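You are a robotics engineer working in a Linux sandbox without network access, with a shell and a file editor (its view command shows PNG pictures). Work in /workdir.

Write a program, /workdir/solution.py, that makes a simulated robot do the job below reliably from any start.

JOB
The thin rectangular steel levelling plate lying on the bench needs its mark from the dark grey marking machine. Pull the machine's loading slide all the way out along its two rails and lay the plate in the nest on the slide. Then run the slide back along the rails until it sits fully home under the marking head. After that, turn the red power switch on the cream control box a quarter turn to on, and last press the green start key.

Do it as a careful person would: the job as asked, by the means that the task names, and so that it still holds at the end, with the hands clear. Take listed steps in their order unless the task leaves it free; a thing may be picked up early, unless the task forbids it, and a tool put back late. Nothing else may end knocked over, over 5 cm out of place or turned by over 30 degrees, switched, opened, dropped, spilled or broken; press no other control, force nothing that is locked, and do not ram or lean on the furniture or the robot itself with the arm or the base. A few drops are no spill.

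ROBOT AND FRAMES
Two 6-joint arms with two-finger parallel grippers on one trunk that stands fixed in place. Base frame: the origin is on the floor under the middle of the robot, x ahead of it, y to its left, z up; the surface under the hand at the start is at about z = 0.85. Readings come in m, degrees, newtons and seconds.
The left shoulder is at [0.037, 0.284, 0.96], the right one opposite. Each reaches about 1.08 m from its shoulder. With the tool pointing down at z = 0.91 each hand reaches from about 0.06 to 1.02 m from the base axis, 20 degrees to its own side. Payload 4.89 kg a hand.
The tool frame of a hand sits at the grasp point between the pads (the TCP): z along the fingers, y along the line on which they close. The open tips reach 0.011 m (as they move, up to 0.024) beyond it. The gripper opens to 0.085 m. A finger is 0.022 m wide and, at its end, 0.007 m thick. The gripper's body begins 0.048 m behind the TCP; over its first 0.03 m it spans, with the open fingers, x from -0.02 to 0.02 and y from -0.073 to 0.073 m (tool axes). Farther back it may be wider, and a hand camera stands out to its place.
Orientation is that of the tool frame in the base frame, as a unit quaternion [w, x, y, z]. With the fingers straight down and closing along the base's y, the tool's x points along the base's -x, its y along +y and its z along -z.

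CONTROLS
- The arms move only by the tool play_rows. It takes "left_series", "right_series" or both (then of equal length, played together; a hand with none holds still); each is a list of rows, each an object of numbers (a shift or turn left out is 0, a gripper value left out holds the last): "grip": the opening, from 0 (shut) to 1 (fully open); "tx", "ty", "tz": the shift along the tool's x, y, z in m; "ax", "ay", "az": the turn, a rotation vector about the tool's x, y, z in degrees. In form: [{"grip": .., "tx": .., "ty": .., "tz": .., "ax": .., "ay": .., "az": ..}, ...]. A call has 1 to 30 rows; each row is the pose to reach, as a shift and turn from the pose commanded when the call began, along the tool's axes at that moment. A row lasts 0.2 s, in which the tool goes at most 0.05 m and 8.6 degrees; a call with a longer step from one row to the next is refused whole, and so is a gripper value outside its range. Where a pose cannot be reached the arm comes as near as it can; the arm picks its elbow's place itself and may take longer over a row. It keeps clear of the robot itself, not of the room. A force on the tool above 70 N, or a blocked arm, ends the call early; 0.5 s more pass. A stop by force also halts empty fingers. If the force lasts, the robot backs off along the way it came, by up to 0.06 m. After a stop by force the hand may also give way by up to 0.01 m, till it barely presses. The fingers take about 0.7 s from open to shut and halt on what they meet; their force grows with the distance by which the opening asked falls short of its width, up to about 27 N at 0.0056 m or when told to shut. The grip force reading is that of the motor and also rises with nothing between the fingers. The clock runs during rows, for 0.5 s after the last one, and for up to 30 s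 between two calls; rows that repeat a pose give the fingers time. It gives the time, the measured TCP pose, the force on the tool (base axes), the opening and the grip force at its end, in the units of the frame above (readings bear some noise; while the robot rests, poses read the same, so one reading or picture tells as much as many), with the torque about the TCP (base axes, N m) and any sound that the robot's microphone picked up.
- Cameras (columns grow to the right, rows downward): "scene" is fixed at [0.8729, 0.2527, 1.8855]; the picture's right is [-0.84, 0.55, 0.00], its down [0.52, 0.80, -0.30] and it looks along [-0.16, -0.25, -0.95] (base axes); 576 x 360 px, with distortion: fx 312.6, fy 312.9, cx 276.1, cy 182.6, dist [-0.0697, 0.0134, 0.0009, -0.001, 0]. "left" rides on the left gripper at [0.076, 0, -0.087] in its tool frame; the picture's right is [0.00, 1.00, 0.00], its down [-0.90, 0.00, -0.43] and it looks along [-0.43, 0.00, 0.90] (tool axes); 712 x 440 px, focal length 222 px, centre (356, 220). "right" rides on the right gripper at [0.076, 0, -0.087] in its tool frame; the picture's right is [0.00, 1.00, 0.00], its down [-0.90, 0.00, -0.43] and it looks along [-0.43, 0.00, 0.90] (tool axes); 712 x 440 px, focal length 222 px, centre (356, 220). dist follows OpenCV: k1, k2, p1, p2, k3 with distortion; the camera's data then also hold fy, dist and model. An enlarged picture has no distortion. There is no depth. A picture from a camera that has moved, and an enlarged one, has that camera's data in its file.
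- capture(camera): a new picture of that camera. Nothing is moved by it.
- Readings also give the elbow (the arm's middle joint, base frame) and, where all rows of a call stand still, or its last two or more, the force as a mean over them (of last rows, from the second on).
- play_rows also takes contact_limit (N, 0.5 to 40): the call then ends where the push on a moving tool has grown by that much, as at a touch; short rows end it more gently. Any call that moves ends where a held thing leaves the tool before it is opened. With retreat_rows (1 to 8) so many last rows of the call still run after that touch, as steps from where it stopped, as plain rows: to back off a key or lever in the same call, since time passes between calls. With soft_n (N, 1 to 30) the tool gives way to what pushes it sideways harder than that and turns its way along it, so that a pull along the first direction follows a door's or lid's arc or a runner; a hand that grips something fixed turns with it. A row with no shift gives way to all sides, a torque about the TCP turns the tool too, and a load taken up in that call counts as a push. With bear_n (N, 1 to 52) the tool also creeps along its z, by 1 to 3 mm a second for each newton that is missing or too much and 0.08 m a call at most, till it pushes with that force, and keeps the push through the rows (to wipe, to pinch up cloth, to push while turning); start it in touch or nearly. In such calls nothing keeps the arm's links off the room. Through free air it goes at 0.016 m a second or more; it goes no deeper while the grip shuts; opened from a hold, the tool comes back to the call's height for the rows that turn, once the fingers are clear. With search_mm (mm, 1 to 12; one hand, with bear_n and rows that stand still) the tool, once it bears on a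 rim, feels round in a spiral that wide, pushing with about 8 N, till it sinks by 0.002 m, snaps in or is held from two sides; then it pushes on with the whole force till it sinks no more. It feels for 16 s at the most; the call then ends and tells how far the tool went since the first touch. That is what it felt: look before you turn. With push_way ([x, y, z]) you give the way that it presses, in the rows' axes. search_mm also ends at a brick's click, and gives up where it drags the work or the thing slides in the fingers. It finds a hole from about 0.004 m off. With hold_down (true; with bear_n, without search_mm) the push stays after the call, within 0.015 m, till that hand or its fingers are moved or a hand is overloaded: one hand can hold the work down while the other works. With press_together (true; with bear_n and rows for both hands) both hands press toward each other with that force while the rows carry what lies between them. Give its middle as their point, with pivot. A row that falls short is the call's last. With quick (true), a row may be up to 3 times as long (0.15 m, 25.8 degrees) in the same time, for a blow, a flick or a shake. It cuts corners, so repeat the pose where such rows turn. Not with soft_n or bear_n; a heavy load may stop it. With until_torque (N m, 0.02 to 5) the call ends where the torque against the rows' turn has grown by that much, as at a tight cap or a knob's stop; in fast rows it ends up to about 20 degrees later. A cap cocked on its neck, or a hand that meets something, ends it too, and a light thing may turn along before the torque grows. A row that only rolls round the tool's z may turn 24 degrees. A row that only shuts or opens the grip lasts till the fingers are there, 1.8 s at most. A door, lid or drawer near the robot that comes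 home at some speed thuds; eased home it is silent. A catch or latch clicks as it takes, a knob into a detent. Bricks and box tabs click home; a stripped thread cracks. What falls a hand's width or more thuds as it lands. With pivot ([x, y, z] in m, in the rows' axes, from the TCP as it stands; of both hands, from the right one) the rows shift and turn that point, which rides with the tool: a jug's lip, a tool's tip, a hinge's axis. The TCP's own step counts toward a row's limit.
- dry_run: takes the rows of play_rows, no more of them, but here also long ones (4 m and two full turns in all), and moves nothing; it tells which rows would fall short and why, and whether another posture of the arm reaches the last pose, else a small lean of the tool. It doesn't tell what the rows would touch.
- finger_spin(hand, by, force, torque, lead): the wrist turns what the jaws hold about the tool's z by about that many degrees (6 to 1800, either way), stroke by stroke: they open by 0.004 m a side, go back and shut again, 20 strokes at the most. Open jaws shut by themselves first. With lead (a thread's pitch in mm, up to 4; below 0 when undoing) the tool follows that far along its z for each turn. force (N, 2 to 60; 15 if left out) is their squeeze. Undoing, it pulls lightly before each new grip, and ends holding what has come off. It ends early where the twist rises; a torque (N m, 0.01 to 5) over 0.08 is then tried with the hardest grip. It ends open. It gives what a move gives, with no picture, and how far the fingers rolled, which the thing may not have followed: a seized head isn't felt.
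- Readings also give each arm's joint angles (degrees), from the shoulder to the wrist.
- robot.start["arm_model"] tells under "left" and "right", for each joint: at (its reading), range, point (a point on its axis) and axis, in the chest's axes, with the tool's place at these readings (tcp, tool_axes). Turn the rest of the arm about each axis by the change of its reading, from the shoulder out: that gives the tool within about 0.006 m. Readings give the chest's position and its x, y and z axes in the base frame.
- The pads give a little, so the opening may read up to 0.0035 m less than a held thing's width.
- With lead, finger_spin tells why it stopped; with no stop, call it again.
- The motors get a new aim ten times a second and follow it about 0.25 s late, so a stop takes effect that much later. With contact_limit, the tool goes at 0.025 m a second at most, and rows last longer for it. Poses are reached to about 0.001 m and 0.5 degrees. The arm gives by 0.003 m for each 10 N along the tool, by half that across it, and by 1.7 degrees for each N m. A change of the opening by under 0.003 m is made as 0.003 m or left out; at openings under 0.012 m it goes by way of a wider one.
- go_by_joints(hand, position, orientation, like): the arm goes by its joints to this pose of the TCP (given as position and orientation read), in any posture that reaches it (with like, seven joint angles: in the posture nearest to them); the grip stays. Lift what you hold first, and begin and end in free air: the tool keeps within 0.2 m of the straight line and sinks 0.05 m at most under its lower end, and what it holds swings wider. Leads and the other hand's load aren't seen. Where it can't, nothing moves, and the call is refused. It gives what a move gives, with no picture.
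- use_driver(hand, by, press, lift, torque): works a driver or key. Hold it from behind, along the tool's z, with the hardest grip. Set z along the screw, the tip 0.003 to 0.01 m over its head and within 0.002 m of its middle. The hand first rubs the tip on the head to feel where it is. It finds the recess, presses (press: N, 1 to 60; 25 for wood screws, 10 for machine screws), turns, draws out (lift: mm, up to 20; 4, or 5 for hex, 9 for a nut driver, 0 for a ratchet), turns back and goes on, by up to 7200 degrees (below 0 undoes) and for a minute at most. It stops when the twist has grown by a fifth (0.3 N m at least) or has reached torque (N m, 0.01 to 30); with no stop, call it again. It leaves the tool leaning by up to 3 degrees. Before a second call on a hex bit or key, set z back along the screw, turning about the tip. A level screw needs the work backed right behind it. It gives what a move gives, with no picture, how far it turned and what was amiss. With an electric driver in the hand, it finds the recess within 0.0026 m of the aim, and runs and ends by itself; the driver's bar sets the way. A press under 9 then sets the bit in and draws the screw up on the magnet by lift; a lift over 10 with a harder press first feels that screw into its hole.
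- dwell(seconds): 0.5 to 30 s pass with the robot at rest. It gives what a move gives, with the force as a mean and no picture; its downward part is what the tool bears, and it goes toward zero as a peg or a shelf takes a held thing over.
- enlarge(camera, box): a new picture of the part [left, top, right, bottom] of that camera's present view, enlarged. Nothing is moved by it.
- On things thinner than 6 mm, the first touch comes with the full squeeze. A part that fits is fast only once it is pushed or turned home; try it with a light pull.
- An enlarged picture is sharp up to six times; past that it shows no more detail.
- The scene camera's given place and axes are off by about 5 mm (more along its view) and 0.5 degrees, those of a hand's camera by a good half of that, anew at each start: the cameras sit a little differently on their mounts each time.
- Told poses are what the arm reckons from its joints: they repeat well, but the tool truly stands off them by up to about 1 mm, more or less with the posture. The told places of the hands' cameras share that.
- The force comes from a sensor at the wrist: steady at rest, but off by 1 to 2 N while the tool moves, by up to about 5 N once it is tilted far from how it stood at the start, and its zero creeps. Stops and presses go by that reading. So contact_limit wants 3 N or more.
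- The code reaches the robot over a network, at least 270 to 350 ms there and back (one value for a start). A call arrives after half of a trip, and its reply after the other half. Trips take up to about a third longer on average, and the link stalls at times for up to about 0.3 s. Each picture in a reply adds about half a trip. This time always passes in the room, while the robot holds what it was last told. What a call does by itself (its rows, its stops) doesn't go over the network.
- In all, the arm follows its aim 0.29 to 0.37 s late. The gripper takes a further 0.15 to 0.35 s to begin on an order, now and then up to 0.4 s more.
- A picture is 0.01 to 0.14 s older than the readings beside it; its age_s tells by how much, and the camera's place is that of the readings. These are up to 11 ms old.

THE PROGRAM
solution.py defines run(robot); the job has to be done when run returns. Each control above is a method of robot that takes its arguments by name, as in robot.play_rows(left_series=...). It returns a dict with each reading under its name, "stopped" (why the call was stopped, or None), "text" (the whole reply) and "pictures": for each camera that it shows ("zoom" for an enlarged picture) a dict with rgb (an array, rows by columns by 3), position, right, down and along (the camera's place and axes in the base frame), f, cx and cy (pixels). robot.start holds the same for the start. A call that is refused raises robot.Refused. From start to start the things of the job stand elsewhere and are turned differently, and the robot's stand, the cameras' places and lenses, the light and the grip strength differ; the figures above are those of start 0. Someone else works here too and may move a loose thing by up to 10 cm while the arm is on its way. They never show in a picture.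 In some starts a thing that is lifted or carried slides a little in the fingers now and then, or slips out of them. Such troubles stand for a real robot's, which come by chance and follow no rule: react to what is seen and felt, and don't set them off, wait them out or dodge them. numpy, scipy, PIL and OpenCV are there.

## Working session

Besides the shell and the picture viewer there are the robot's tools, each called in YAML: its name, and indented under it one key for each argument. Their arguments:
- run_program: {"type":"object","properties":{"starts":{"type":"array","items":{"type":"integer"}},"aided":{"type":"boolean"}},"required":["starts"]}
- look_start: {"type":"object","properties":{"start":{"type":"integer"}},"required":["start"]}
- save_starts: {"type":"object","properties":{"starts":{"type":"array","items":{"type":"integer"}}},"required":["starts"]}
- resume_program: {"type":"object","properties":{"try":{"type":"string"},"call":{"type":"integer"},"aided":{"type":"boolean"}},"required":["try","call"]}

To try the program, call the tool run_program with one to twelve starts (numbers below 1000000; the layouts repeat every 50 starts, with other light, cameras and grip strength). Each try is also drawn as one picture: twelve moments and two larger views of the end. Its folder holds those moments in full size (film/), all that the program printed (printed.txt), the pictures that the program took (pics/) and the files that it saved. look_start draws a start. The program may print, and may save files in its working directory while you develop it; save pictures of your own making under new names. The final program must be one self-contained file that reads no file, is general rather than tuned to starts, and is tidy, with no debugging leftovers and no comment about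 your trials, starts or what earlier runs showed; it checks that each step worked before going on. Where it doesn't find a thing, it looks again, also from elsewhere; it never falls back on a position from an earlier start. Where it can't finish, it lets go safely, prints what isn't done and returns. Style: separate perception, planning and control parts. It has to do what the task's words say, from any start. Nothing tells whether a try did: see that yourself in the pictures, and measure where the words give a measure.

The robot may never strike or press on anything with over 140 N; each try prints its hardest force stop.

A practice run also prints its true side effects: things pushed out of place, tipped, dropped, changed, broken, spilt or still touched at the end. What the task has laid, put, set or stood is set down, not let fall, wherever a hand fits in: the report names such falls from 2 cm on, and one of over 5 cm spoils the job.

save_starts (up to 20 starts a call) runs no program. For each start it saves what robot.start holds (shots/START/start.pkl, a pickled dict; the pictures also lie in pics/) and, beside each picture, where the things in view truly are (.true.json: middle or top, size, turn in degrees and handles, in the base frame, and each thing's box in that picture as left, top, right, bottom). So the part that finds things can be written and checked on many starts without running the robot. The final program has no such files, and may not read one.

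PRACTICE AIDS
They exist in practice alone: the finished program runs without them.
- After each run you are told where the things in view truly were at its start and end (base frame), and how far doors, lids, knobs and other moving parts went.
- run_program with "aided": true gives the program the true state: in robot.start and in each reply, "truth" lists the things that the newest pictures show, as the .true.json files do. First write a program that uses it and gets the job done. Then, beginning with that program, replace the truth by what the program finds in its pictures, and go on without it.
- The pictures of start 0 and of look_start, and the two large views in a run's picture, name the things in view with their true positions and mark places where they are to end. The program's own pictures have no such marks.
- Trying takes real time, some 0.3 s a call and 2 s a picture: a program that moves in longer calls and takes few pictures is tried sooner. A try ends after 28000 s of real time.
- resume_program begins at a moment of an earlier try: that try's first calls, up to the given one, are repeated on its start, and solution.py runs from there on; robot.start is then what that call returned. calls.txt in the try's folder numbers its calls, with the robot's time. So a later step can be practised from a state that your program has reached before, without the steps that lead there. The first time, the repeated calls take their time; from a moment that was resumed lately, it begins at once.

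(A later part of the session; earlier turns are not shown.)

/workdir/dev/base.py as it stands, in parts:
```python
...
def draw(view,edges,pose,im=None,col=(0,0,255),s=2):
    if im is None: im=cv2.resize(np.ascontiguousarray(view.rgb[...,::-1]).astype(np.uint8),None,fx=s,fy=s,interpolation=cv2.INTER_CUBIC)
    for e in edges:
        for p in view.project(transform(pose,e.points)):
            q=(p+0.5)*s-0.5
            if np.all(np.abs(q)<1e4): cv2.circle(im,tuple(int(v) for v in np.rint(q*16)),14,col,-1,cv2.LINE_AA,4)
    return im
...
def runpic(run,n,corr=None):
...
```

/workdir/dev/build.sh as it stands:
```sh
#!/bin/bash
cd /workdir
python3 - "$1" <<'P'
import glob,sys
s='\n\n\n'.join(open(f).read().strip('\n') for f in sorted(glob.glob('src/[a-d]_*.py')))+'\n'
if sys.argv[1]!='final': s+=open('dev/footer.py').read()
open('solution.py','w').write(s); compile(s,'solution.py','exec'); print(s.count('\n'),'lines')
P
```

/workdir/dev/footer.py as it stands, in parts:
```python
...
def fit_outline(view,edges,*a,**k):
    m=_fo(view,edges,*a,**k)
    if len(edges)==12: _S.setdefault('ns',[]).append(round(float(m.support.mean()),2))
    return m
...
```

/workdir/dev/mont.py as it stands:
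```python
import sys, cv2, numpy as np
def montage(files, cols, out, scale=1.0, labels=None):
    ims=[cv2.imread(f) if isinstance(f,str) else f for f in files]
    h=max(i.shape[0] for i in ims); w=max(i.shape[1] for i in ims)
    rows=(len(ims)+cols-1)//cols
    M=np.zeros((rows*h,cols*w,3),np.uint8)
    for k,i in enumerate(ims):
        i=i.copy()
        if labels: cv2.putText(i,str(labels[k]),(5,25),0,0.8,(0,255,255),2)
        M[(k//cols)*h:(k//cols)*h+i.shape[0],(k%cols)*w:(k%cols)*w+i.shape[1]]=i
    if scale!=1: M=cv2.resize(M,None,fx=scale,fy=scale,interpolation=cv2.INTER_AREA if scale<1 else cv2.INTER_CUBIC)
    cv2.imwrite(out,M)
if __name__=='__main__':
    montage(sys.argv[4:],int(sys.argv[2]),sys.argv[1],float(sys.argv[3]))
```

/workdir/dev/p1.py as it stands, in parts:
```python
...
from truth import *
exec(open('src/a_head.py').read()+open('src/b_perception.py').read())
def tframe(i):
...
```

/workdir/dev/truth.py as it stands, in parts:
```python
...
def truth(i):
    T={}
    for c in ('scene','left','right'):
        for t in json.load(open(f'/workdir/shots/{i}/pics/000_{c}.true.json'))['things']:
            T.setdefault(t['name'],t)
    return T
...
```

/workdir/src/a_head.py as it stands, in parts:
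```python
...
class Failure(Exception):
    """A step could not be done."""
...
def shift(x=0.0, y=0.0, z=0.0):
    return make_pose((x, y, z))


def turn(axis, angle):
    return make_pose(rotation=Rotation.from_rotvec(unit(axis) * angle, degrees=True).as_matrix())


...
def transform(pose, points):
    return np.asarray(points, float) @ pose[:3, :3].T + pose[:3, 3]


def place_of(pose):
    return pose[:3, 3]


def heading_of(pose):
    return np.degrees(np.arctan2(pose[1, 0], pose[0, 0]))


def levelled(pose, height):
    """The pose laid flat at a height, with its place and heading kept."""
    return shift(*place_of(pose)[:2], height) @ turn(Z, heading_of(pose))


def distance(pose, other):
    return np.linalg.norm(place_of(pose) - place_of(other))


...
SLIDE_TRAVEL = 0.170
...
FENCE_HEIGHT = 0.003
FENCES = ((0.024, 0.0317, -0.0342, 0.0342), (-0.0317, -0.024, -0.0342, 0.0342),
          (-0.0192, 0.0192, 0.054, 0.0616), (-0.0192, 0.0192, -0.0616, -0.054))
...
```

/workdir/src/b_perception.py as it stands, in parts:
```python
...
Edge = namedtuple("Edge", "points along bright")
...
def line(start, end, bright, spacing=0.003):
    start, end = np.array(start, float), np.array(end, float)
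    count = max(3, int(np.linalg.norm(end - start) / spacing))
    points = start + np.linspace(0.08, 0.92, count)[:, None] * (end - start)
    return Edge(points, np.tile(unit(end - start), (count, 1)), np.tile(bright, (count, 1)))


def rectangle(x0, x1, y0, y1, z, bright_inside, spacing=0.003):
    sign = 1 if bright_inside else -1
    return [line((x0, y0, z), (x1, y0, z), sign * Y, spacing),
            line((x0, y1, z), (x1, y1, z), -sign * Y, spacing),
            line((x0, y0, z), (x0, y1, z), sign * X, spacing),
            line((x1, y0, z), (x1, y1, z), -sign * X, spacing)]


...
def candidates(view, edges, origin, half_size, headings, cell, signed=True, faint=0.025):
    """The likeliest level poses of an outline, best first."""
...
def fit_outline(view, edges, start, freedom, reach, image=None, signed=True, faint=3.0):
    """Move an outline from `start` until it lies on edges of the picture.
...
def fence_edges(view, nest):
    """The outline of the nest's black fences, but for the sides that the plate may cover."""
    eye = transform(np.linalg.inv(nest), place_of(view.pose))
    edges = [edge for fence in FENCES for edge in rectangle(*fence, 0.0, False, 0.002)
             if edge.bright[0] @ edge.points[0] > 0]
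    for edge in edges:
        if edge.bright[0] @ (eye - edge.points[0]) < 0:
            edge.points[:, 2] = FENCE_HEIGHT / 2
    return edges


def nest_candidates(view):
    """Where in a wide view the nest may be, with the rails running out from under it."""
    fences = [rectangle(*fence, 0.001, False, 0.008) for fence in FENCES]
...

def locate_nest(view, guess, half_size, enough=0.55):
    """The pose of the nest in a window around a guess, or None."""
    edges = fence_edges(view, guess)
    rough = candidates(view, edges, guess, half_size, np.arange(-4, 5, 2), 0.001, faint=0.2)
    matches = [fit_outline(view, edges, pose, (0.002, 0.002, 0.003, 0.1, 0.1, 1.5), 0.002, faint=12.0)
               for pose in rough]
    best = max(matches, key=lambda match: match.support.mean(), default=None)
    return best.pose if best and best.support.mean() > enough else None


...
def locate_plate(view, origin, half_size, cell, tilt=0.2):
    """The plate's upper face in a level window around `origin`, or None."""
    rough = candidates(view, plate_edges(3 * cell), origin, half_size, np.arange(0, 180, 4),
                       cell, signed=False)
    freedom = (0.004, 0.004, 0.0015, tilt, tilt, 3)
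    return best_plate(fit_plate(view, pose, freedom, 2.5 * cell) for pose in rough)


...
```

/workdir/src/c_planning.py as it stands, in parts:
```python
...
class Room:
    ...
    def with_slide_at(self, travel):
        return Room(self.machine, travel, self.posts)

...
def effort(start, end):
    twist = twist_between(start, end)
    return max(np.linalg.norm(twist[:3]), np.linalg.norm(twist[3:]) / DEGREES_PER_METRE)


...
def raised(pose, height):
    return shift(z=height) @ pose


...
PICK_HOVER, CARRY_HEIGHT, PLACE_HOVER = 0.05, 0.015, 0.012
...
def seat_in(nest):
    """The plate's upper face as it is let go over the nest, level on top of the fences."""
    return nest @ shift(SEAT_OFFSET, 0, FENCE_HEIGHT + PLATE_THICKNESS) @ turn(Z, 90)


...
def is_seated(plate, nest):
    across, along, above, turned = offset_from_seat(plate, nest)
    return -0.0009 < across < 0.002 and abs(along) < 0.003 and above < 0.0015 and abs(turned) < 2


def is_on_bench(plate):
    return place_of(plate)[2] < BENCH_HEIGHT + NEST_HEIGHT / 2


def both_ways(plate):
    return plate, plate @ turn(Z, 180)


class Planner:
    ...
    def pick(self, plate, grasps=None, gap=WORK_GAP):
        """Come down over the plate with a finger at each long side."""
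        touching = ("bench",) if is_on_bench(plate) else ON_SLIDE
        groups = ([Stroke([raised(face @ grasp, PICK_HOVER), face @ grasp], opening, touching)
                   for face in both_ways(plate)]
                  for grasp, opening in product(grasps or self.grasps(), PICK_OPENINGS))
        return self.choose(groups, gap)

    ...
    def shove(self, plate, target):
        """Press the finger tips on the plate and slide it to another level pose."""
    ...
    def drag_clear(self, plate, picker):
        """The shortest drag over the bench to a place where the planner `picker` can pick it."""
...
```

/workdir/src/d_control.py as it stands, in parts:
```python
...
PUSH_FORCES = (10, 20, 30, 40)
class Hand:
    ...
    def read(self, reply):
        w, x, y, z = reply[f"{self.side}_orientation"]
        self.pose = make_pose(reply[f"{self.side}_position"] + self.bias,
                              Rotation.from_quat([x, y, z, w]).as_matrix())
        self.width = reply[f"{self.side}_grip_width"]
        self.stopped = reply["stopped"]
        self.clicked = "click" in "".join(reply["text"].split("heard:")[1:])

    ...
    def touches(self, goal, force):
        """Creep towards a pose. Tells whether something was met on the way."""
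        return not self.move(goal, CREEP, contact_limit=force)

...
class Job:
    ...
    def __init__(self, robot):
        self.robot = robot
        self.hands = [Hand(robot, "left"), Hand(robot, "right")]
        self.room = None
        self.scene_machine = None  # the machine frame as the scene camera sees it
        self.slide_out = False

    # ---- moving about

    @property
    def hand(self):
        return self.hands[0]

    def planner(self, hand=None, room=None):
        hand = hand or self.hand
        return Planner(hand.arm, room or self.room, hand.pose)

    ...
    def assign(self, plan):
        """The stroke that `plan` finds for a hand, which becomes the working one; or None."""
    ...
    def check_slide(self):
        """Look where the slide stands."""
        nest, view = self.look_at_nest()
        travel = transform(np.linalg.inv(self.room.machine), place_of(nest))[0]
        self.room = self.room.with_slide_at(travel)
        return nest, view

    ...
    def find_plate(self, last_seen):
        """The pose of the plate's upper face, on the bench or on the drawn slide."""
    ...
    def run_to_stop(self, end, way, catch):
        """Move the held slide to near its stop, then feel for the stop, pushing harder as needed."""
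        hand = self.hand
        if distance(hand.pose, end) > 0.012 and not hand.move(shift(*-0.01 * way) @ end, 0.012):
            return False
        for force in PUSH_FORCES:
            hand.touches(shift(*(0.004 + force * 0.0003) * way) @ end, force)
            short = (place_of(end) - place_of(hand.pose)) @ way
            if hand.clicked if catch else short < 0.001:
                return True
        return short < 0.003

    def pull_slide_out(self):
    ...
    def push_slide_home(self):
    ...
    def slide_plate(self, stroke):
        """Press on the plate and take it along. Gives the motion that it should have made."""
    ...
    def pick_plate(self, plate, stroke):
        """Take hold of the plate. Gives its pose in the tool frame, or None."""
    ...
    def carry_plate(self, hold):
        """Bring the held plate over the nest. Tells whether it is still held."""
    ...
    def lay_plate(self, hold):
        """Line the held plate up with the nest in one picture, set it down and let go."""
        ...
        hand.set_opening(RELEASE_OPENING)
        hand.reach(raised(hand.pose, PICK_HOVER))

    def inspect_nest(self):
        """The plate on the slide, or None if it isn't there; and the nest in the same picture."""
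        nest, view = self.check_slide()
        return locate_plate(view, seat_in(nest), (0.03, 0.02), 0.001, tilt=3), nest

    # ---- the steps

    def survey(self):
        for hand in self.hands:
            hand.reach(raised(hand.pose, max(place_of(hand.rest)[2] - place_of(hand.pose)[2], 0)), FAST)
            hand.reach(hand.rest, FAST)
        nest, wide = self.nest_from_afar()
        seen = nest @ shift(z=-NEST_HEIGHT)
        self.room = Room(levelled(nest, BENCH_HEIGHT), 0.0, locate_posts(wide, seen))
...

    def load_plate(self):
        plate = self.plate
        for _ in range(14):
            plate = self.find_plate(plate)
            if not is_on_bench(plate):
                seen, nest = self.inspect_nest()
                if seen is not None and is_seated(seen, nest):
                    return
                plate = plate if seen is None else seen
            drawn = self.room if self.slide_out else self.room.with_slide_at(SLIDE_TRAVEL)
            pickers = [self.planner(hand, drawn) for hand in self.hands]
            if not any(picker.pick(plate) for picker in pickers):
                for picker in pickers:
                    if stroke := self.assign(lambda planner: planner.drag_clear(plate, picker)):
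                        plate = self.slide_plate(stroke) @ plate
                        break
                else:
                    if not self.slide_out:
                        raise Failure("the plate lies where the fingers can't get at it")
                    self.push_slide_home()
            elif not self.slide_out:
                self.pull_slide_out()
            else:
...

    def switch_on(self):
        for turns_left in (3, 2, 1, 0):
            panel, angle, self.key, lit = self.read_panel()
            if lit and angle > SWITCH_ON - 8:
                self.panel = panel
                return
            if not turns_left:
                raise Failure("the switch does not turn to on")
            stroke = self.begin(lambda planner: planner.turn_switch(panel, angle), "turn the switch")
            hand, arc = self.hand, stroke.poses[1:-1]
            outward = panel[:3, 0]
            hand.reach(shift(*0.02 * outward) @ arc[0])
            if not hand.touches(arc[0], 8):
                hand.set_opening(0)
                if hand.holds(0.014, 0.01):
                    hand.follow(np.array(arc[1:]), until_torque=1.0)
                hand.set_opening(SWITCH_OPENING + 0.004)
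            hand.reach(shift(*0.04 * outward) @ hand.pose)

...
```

View /workdir/runs/010_start17/film.png

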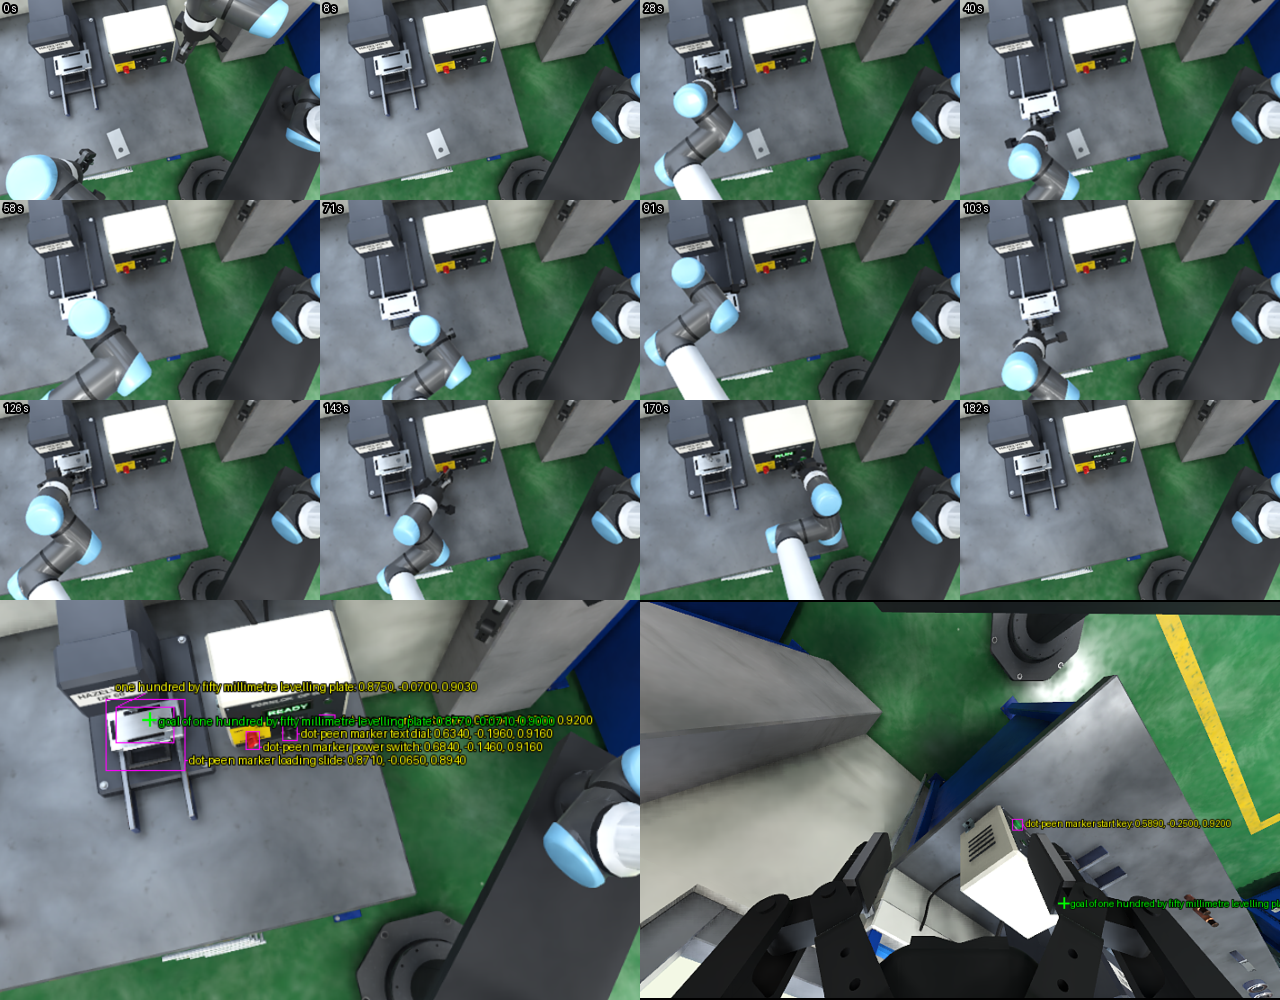

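```bash
cd /workdir; ls runs/010_start17/pics runs/010_start17/film; cat dev/p5.py; cat dev/truth.py; python3 -c "
import sys; sys.path.insert(0,'dev')
from truth import *
import json
for k,v in truth(17).items(): print(k,json.dumps(v)[:400])"
```

```text
runs/010_start17/film:
00_0s.png
01_8s.png
02_28s.png
03_40s.png
04_58s.png
05_71s.png
06_91s.png
07_103s.png
08_126s.png
09_143s.png
10_170s.png
11_182s.png

runs/010_start17/pics:
000_left.json
000_left.png
000_right.json
000_right.png
000_scene.json
000_scene.png
006_scene.json
006_scene.png
007_zoom.json
007_zoom.png
010_zoom.json
010_zoom.png
012_zoom.json
012_zoom.png
015_left.json
015_left.png
035_zoom.json
035_zoom.png
038_left.json
038_left.png
042_zoom.json
042_zoom.png
056_zoom.json
056_zoom.png
065_zoom.json
065_zoom.png
081_zoom.json
081_zoom.png
083_zoom.json
083_zoom.png
084_zoom.json
084_zoom.png
101_zoom.json
101_zoom.png
102_zoom.json
102_zoom.png
from base import *
for n,g in ((6,shift(0.8822,-0.0593,0.9)@turn(Z,135.1)),(10,shift(0.8822,-0.0593,0.9)@turn(Z,135.1)),(27,shift(0.75,0.05,0.9)@turn(Z,135.1))):
  v=runpic('009',n); E=fence_edges(v,g)
  for c in candidates(v, E, g, (0.03,0.03), np.arange(-4, 5, 2),0.001, faint=0.2):
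    m=fit_outline(v, E, c, (0.002, 0.002, 0.003, 0.1, 0.1, 1.5),0.002, faint=12.0)
    print(n,place_of(c)*1000,place_of(m.pose)*1000,round(heading_of(m.pose),2),m.support.mean().round(2),m.support)
import json, pickle, numpy as np, glob, os
def truth(i):
    T={}
    for c in ('scene','left','right'):
        for t in json.load(open(f'/workdir/shots/{i}/pics/000_{c}.true.json'))['things']:
            T.setdefault(t['name'],t)
    return T
def start(i): return pickle.load(open(f'/workdir/shots/{i}/start.pkl','rb'))
def avail(): return sorted(int(os.path.basename(p)) for p in glob.glob('/workdir/shots/*'))
if __name__=='__main__':
    names=set()
    for i in avail():
        T=truth(i); names|=set(T)
        s=T['dot-peen marker loading slide']; p=[v for k,v in T.items() if 'plate' in k][0]
        sw=T['dot-peen marker power switch']; k=T.get('dot-peen marker start key',{'centre':[0,0,0]}); d=T.get('dot-peen marker text dial',{'now':None})
        a=np.array(s['axis']); a/=np.linalg.norm(a); 
        h=np.array(s['handles'][0])-s['centre']
        b=np.array([-a[1],a[0],0]); c=np.array(s['centre'])
        L=lambda q: np.round([(np.array(q)-c)@a,(np.array(q)-c)@b,q[2]],3)
        st=start(i)
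        print(i,s['centre'],'yaw %.1f'%np.degrees(np.arctan2(a[1],a[0])),s['shut_open'],s['now'],'plate',p['centre'],L(p['centre']),p['size'],p['yaw'],'sw',L(sw['centre']),sw['now'],sw['shut_open'],'key',L(k['centre']),'dial',d['now'], 'h',L(s['handles'][0]))
    print(names)
    for i in avail():
        st=start(i); print(i,st['left_position'],st['right_position'],st['chest position'],st['pictures']['scene']['position'],st['pictures']['scene']['f'],st['pictures']['left']['f'],st['pictures']['left']['rgb'].shape,st['pictures']['scene']['rgb'].shape, st['pictures']['scene'].get('model'), st['left_orientation'])
dot-peen marker loading slide {"name": "dot-peen marker loading slide", "centre": [0.871, -0.065, 0.894], "handles": [[0.821, -0.015, 0.9]], "moves": "slides", "axis": [-0.71, 0.71, 0.0], "now": 0.0, "shut_open": [0.0, 0.17], "box": [95, 89, 166, 153]}
one hundred by fifty millimetre levelling plate {"name": "one hundred by fifty millimetre levelling plate", "centre": [0.571, 0.087, 0.851], "size": [0.1, 0.05, 0.003], "yaw": 146.0, "tilt": 0, "foot_top_z": [0.85, 0.853], "box": [192, 231, 234, 287]}
dot-peen marker marking nest {"name": "dot-peen marker marking nest", "top": [0.877, -0.071, 0.9], "size": [0.108, 0.048], "yaw": -135.0}
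dot-peen marker power switch {"name": "dot-peen marker power switch", "centre": [0.684, -0.146, 0.916], "handles": [[0.681, -0.144, 0.916]], "moves": "turns", "axis": [0.71, -0.71, 0.0], "pivot": [0.692, -0.155, 0.916], "now": 0.0, "shut_open": [0.0, 90.0], "box": [221, 118, 233, 133]}
dot-peen marker start key {"name": "dot-peen marker start key", "centre": [0.589, -0.25, 0.92], "handles": [[0.585, -0.246, 0.92]], "moves": "slides", "axis": [0.71, -0.71, 0.0], "now": -0.0, "shut_open": [0.0, 0.005], "box": [287, 103, 301, 112]}
dot-peen marker text dial {"name": "dot-peen marker text dial", "centre": [0.634, -0.196, 0.916], "handles": [[0.631, -0.193, 0.916]], "moves": "turns", "axis": [0.71, -0.71, 0.0], "pivot": [0.643, -0.204, 0.916], "now": -0.0, "shut_open": [0.0, 90.0], "box": [254, 111, 267, 126]}
dot-peen marker stylus {"name": "dot-peen marker stylus", "centre": [0.877, -0.071, 1.046], "moves": "slides", "axis": [0.0, 0.0, -1.0], "now": 0.0, "shut_open": [0.0, 0.047], "box": [115, 96, 124, 102]}
mushroomed electrode {"name": "mushroomed electrode", "centre": [0.909, 0.371, 0.88], "size": [0.022, 0.022, 0.06], "yaw": -135.0, "tilt": 0, "foot_top_z": [0.85, 0.91], "box": [-29, 281, -1, 294]}
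```

```bash
cd /workdir/dev; cat > p6.py <<'E'
from base import *
ims=[]
for n in (10,62):
    v=runpic('010',n); g=shift(0.878,-0.0703,0.901)@turn(Z,135.1)
    im=draw(v,fence_edges(v,g),g,s=2); ims.append(im)
cv2.imwrite('/tmp/a.png',np.vstack(ims))
E
python3 p6.py
```

```text
(no output)
```

View /tmp/a.png

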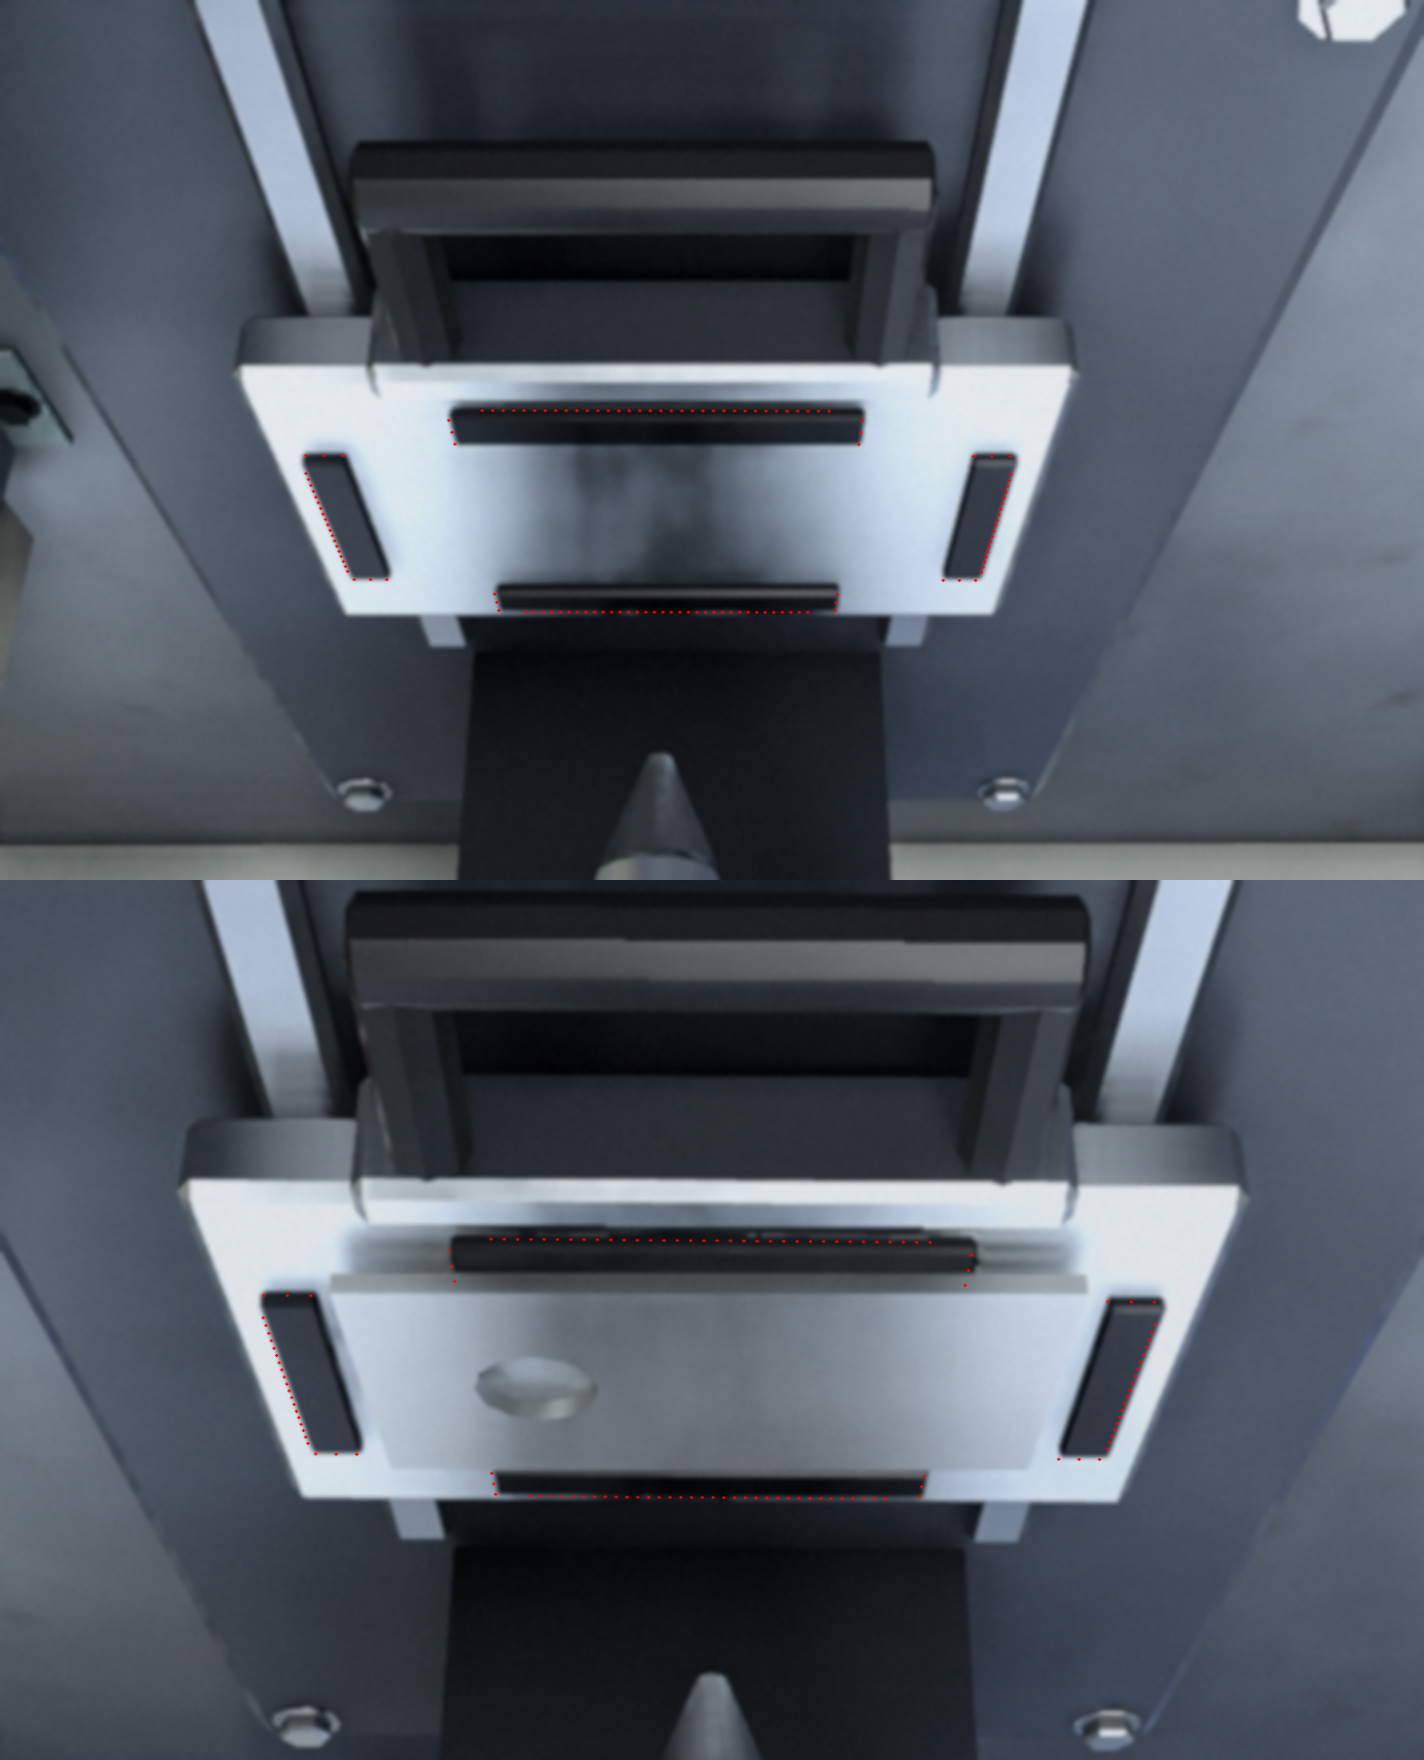

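```bash
cd /workdir/dev; cat > p6.py <<'E'
from base import *
ims=[]
for n,g in ((6,shift(0.883,-0.0595,0.9014)@turn(Z,135.2)),(27,shift(0.7583,0.0502,0.9011)@turn(Z,135.1)),(43,shift(0.7574,0.0496,0.9009)@turn(Z,135.2)),(50,shift(0.7571,0.0492,0.9009)@turn(Z,135.2))):
    v=runpic('010',n)
    E=fence_edges(v,g)+rectangle(-0.039,0.041,-0.069,0.069,0,True)
    im=draw(v,E,g,s=2); ims.append(cv2.resize(im,(1000,620),interpolation=cv2.INTER_AREA))
cv2.imwrite('/tmp/a.png',np.vstack([np.hstack(ims[:2]),np.hstack(ims[2:])]))
E
python3 p6.py
```

```text
(no output)
```

View /tmp/a.png

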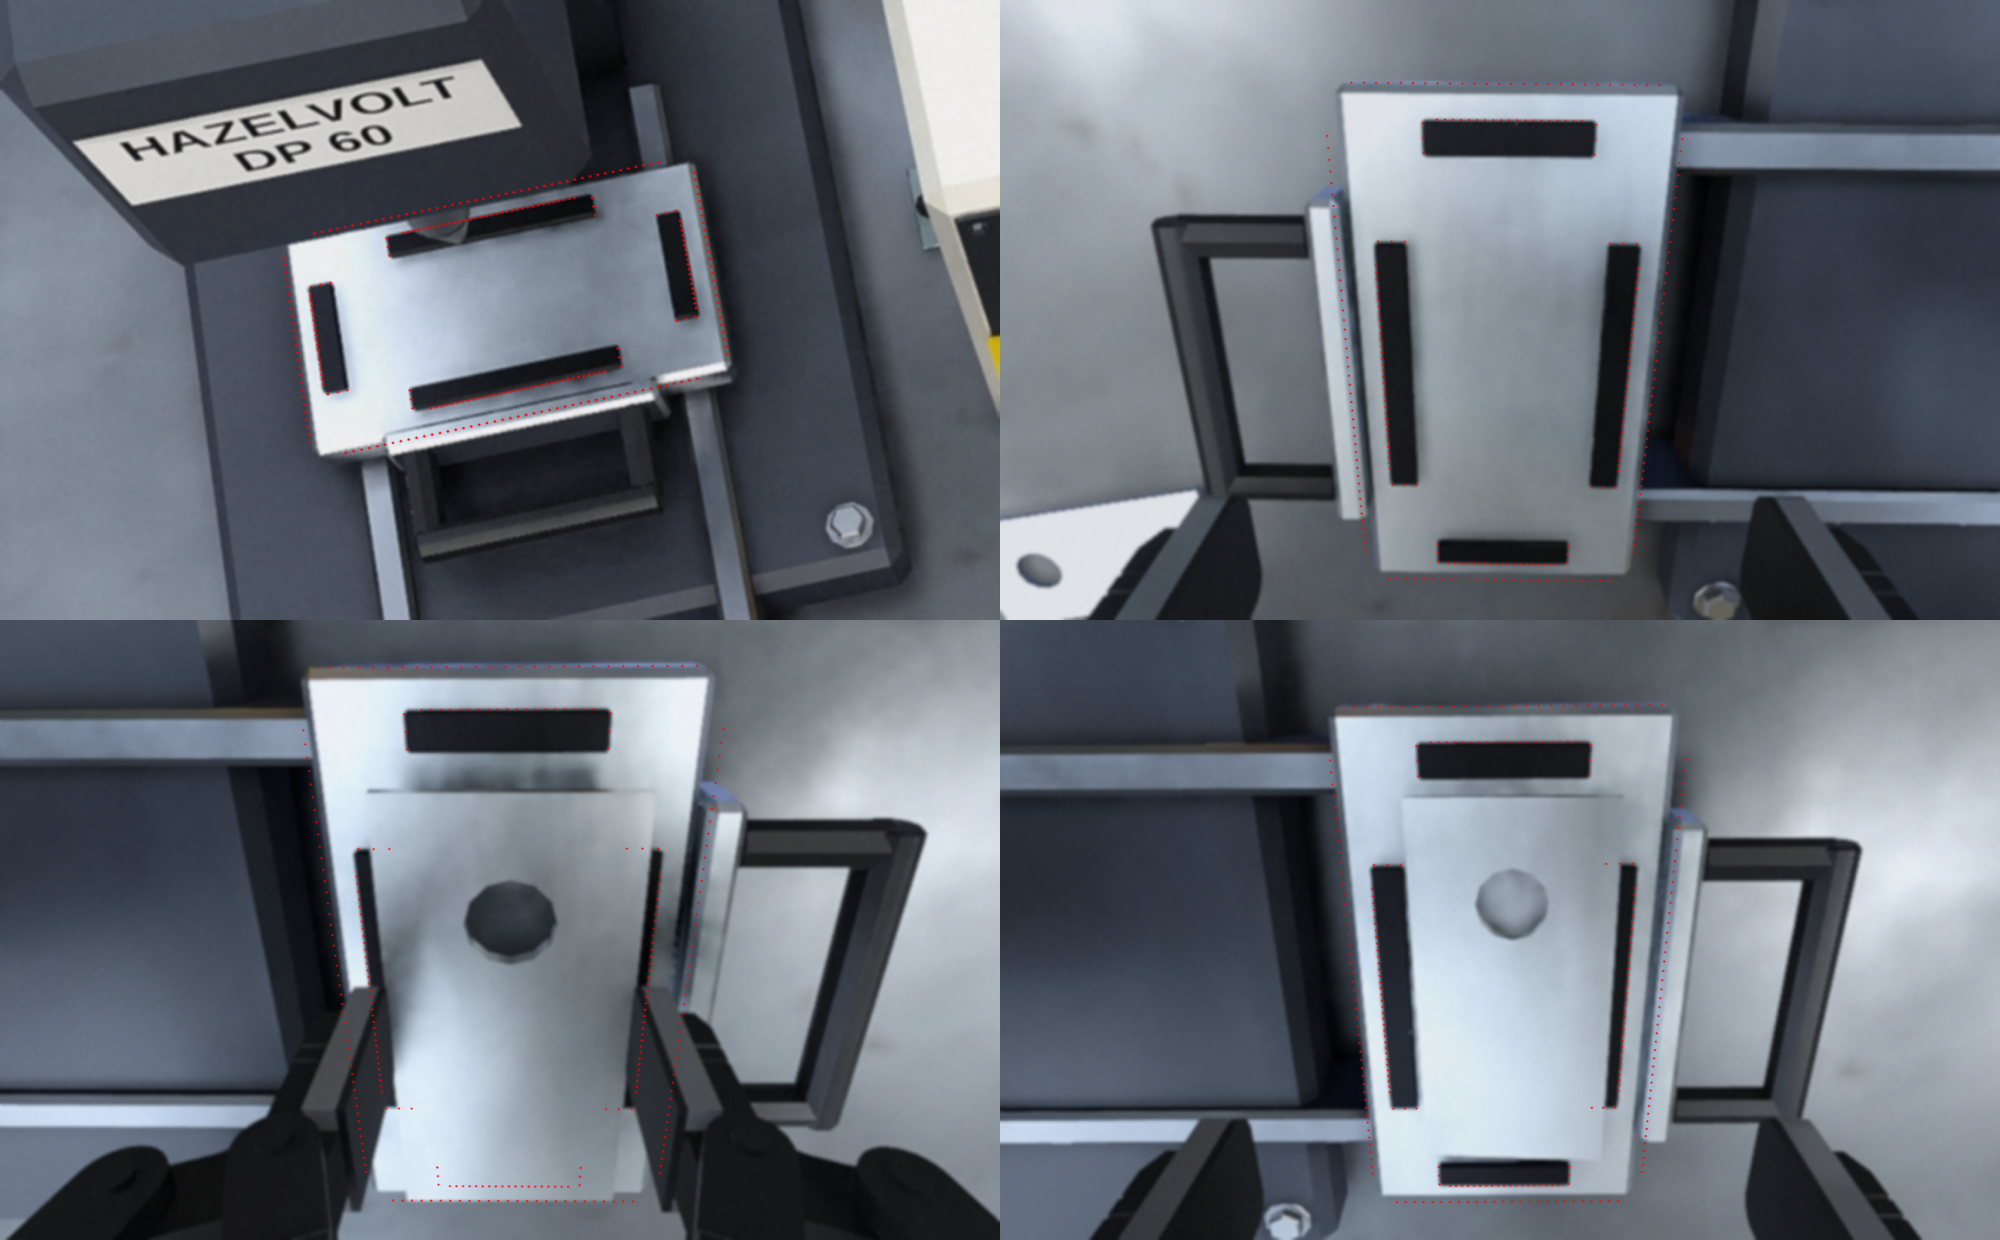

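```bash
cd /workdir/dev; cat > p6.py <<'E'
from base import *
def fence_edges2(view, nest, n=10, inner=True):
    eye = transform(np.linalg.inv(nest), place_of(view.pose))
    edges=[]
    for k,f in enumerate(FENCES):
        for e in rectangle(*f,0.0,False,0.002):
            if e.bright[0]@e.points[0]<0 and (k<2 or not inner): continue
            a,b=e.points[0],e.points[-1]
            z=FENCE_HEIGHT/2 if e.bright[0]@(eye-a)<0 else 0
            pts=a+np.linspace(0.05,0.95,n)[:,None]*(b-a)+z*Z
            edges.append(Edge(pts,np.tile(e.along[0],(n,1)),np.tile(e.bright[0],(n,1))))
    return edges
G=shift(0.8822,-0.0593,0.9)@turn(Z,135.1)
for n,g,h in ((6,G,.01),(10,G,.03),(62,shift(0.877,-0.07,0.9)@turn(Z,135.1),.015),(27,shift(0.755,0.05,0.9)@turn(Z,135.1),.015),(43,shift(0.758,0.05,0.9)@turn(Z,135.1),.003),(50,shift(0.755,0.05,0.9)@turn(Z,135.1),.015)):
  v=runpic('010',n)
  for name,E in (('old',fence_edges(v,g)),('eq',fence_edges2(v,g,inner=False)),('eq+in',fence_edges2(v,g))):
    ms=[fit_outline(v, E, c, (0.002, 0.002, 0.003, 0.1, 0.1, 1.5),0.002, faint=12.0) for c in candidates(v, E, g, (h,h), np.arange(-4, 5, 2),0.001, faint=0.2)]
    m=max(ms,key=lambda m:m.support.mean())
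    print(n,name,place_of(m.pose)*1000,round(heading_of(m.pose),2),np.array([k.support.mean() for k in ms]),m.support)
E
python3 p6.py
```

```text
6 old [882.73 -59.43 901.88] 135.12 [0.96 0.24 0.36 0.3  0.28] [1.   1.   0.97 1.   1.   0.74 0.84 1.   1.   1.   1.   1.  ]
6 eq [883.2  -59.65 900.98] 135.09 [0.95 0.59 0.45 0.28 0.33] [1.  1.  0.9 1.  1.  0.7 0.8 1.  1.  1.  1.  1. ]
6 eq+in [882.85 -59.55 901.61] 135.1 [0.97 0.64 0.26 0.17 0.39] [1.  1.  0.9 1.  1.  0.7 1.  1.  1.  1.  1.  1.  1.  1. ]
10 old [877.63 -69.47 901.21] 135.16 [0.98 0.4  0.55 0.36 0.33] [1.   1.   1.   1.   1.   0.71 1.   1.   1.   1.   1.   1.  ]
10 eq [877.56 -69.38 901.23] 135.18 [0.97 0.47 0.57 0.32 0.33] [1.  1.  1.  1.  1.  0.7 1.  1.  1.  1.  1.  1. ]
10 eq+in [877.52 -69.33 901.27] 135.18 [0.98 0.51 0.62 0.42 0.2 ] [1.  1.  1.  1.  1.  0.7 1.  1.  1.  1.  1.  1.  1.  1. ]
62 old [877.51 -69.19 901.29] 135.22 [0.88 0.36 0.39 0.35 0.32] [0.33 0.67 0.68 1.   1.   0.91 1.   1.   1.   1.   1.   1.  ]
62 eq [877.4  -69.09 901.33] 135.22 [0.92 0.33 0.39 0.2  0.23] [0.6 0.9 0.7 1.  1.  0.9 1.  1.  1.  1.  1.  1. ]
62 eq+in [877.45 -69.11 901.29] 135.21 [0.96 0.42 0.93 0.21 0.39] [0.9 0.9 0.7 1.  1.  0.9 1.  1.  1.  1.  1.  1.  1.  1. ]
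27 old [758.29  50.17 901.15] 135.15 [1.   0.39 0.39 0.28 0.31] [1. 1. 1. 1. 1. 1. 1. 1. 1. 1. 1. 1.]
27 eq [758.26  50.13 901.12] 135.12 [1.   0.35 0.4  0.27 0.27] [1. 1. 1. 1. 1. 1. 1. 1. 1. 1. 1. 1.]
27 eq+in [758.28  50.15 901.13] 135.13 [1.   1.   0.33 0.37 0.3 ] [1. 1. 1. 1. 1. 1. 1. 1. 1. 1. 1. 1. 1. 1.]
43 old [757.39  49.59 900.94] 135.16 [0.48] [0.33 0.33 0.53 0.67 0.33 0.56 1.   1.   1.   0.   0.   0.  ]
43 eq [757.4   49.59 900.94] 135.14 [0.49] [0.4 0.3 0.5 0.6 0.5 0.6 1.  1.  1.  0.  0.  0. ]
43 eq+in [757.45  49.62 900.95] 135.11 [0.49] [0.4 0.3 0.5 0.6 0.5 0.6 1.  1.  1.  1.  0.  0.  0.  0. ]
50 old [757.05  49.24 900.95] 135.16 [0.94 0.34 0.94 0.29 0.28] [0.67 0.67 1.   1.   1.   1.   1.   1.   1.   1.   1.   1.  ]
50 eq [757.08  49.27 900.92] 135.15 [0.93 0.33 0.26 0.27 0.33] [0.6 0.6 1.  1.  1.  1.  1.  1.  1.  1.  1.  1. ]
50 eq+in [757.09  49.27 900.88] 135.15 [0.91 0.39 0.35 0.28 0.39] [0.6 0.6 1.  1.  1.  1.  1.  1.  1.  1.  1.  0.6 1.  1. ]
```

```bash
cd /workdir/dev; cat >> p6.py <<'E'
print('MC')
rng=np.random.default_rng(0)
for n,T in ((10,shift(0.8776,-0.0694,0.9012)@turn(Z,135.16)),(62,shift(0.8775,-0.0692,0.9013)@turn(Z,135.2))):
  v=runpic('010',n)
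  for name,f,reach in (('old',fence_edges,.002),('old',fence_edges,.003),('eq',lambda v,g:fence_edges2(v,g,inner=False),.002),('eq+in',fence_edges2,.002),('eq+in',fence_edges2,.003)):
    out=[]
    for k in range(25):
        g=T@shift(*rng.uniform(-1,1,3)*[.012,.012,.003])@turn(Z,rng.uniform(-1,1))
        E=f(v,g)
        ms=[fit_outline(v, E, c, (0.002, 0.002, 0.003, 0.1, 0.1, 1.5),reach, faint=12.0) for c in candidates(v, E, g, (.02,.02), np.arange(-4, 5, 2),0.001, faint=0.2)]
        m=max(ms,key=lambda m:m.support.mean()); out.append((distance(m.pose,T)*1000,m.support.mean()))
    out=np.array(out); print(n,name,reach,'err',np.sort(out[:,0])[[12,20,22,23,24]],'sup',np.sort(out[:,1])[[0,1,2,4,12]])
E
python3 p6.py | sed -n '/MC/,$p'
```

```text
MC
10 old 0.002 err [2.04 2.24 2.26 2.26 2.27] sup [0.56 0.56 0.56 0.56 0.58]
10 old 0.003 err [1.95 2.21 2.23 2.25 2.25] sup [0.56 0.56 0.56 0.56 0.58]
10 eq 0.002 err [0.37 0.61 0.7  0.84 0.88] sup [0.97 0.97 0.97 0.97 0.97]
10 eq+in 0.002 err [0.2  0.29 0.36 0.42 0.51] sup [0.98 0.98 0.98 0.98 0.98]
10 eq+in 0.003 err [0.24 0.35 0.41 0.44 0.45] sup [0.98 0.98 0.98 0.98 0.98]
62 old 0.002 err [0.17 2.23 2.3  2.34 2.36] sup [0.56 0.56 0.56 0.56 0.88]
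62 old 0.003 err [0.2  1.98 2.04 2.05 2.12] sup [0.44 0.44 0.44 0.56 0.88]
62 eq 0.002 err [0.72 1.11 1.16 1.26 1.4 ] sup [0.89 0.89 0.9  0.91 0.95]
62 eq+in 0.002 err [0.25 0.34 0.45 0.47 0.48] sup [0.94 0.94 0.94 0.95 0.96]
62 eq+in 0.003 err [0.35 0.44 1.08 1.1  1.46] sup [0.96 0.96 0.96 0.96 0.96]
```

```bash
cd /workdir; python3 - <<'E'
import re
def sub(f,a,b):
    s=open(f).read(); assert s.count(a)==1,(f,a,s.count(a)); open(f,'w').write(s.replace(a,b))
P='src/b_perception.py'; C='src/d_control.py'; L='src/c_planning.py'
sub(P,'''    """The outline of the nest's black fences, but for the sides that the plate may cover."""
    eye = transform(np.linalg.inv(nest), place_of(view.pose))
    edges = [edge for fence in FENCES for edge in rectangle(*fence, 0.0, False, 0.002)
             if edge.bright[0] @ edge.points[0] > 0]
    for edge in edges:
        if edge.bright[0] @ (eye - edge.points[0]) < 0:
            edge.points[:, 2] = FENCE_HEIGHT / 2
    return edges
''','''    """The outline of the nest's black fences, but for the sides that the plate may cover."""
    eye = transform(np.linalg.inv(nest), place_of(view.pose))
    edges = []
    for fence in FENCES:
        for side in rectangle(*fence, 0.0, False):
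            first, last, bright = side.points[0], side.points[-1], side.bright[0]
            if bright[0] * first[0] < 0:
                continue
            lift = FENCE_HEIGHT / 2 * Z * (bright @ (eye - first) < 0)
            edges.append(line(first + lift, last + lift, bright, np.linalg.norm(last - first) / 10.5))
    return edges
''')
sub(P,"def locate_nest(view, guess, half_size, enough=0.55):","def locate_nest(view, guess, half_size, enough=0.65):")
sub(C,'''        for force in PUSH_FORCES:
            hand.touches(shift(*(0.004 + force * 0.0003) * way) @ end, force)
            short = (place_of(end) - place_of(hand.pose)) @ way
            if hand.clicked if catch else short < 0.001:
                return True
        return short < 0.003
''','''        short = np.inf
        for force in PUSH_FORCES:
            hand.touches(shift(*(0.004 + force * 0.0003) * way) @ end, force)
            before, short = short, (place_of(end) - place_of(hand.pose)) @ way
            if hand.clicked if catch else short < 0.005 and before - short < 0.001:
                break
        return short < 0.005
''')
sub(C,'''        self.slide_out = False

    # ---- moving about''','''        self.slide_out = False
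        self.plate = None  # where the plate was last seen or felt
        self.panel = self.key = None

    # ---- moving about''')
s=open(C).read()
a=s.index("    def load_plate(self):"); b=s.index("    def switch_on(self):")
s=s[:a]+'''    def load_plate(self):
        for _ in range(14):
            plate = self.plate = self.find_plate(self.plate)
            if not is_on_bench(plate):
                if self.seat_plate():
                    return
            elif self.make_room(plate):
                continue
            elif not self.slide_out:
                self.pull_slide_out()
            elif self.transfer_plate(plate) and self.seat_plate():
                return
        raise Failure("the plate does not get into the nest")

'''+s[b:]
a=s.index("    def inspect_nest(self):"); b=s.index("    # ---- the steps")
s=s[:a]+'''    def make_room(self, plate):
        """Drag the plate clear if it lies where it can't be picked. Tells whether it did lie so."""
        drawn = self.room if self.slide_out else self.room.with_slide_at(SLIDE_TRAVEL)
        pickers = [self.planner(hand, drawn) for hand in self.hands]
        if any(picker.pick(plate) for picker in pickers):
            return False
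        for picker in pickers:
            if stroke := self.assign(lambda planner: planner.drag_clear(plate, picker)):
                self.plate = self.slide_plate(stroke) @ plate
                return True
        if not self.slide_out:
            raise Failure("the plate lies where the fingers can't get at it")
        self.push_slide_home()
        return True

    def transfer_plate(self, plate):
        """Take the plate from the bench to the nest. Tells whether it was let go there."""
        hold = self.pick_plate(plate, self.assign(lambda planner: planner.pick(plate)))
        if hold is None:
            return False
        carried = self.carry_plate(hold)
        self.plate = self.hand.pose @ hold
        if carried:
            self.lay_plate(hold)
        else:
            self.hand.reach(raised(self.hand.pose, PICK_HOVER))
        return carried

    def seat_plate(self):
        """Look at the plate on the slide and nudge it into its seat. Tells whether it lies there."""
        for _ in range(5):
            nest, view = self.check_slide()
            plate = locate_plate(view, seat_in(nest), (0.04, 0.02), 0.001, tilt=3)
            if plate is None or is_seated(plate, nest):
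                return plate is not None
            plate = levelled(plate, place_of(plate)[2])
            seat = min(both_ways(levelled(seat_in(nest), place_of(plate)[2])),
                       key=lambda face: effort(face, plate))
            stroke = self.assign(lambda planner: planner.shove(plate, seat))
            if stroke is None:
                break
            self.slide_plate(stroke)
        return False

'''+s[b:]
open(C,'w').write(s)
sub('dev/footer.py',"len(edges)==12","len(edges)==14")
E
cd dev; cat > p7.py <<'E'
from base import *
rng=np.random.default_rng(0)
for n,T in ((10,shift(0.8776,-0.0694,0.9012)@turn(Z,135.16)),(62,shift(0.8775,-0.0692,0.9013)@turn(Z,135.2))):
    v=runpic('010',n); out=[]
    for k in range(15):
        g=T@shift(*rng.uniform(-1,1,3)*[.012,.012,.003])@turn(Z,rng.uniform(-1,1))
        out.append(distance(locate_nest(v,g,(.02,.02)),T)*1000)
    print(len(fence_edges(v,g)),[len(e.points) for e in fence_edges(v,g)],np.sort(out))
E
python3 p7.py; cd ..; dev/build.sh
```

```text
14 [10, 10, 10, 10, 10, 10, 10, 10, 10, 10, 10, 10, 10, 10] [0.07 0.09 0.1  0.13 0.14 0.23 0.36 0.36 0.36 0.42 0.44 0.47 0.48 0.63 0.64]
14 [10, 10, 10, 10, 10, 10, 10, 10, 10, 10, 10, 10, 10, 10] [0.04 0.21 0.25 0.29 0.29 0.32 0.35 0.35 0.45 0.46 0.47 0.49 0.57 0.6  0.6 ]
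1484 lines
```

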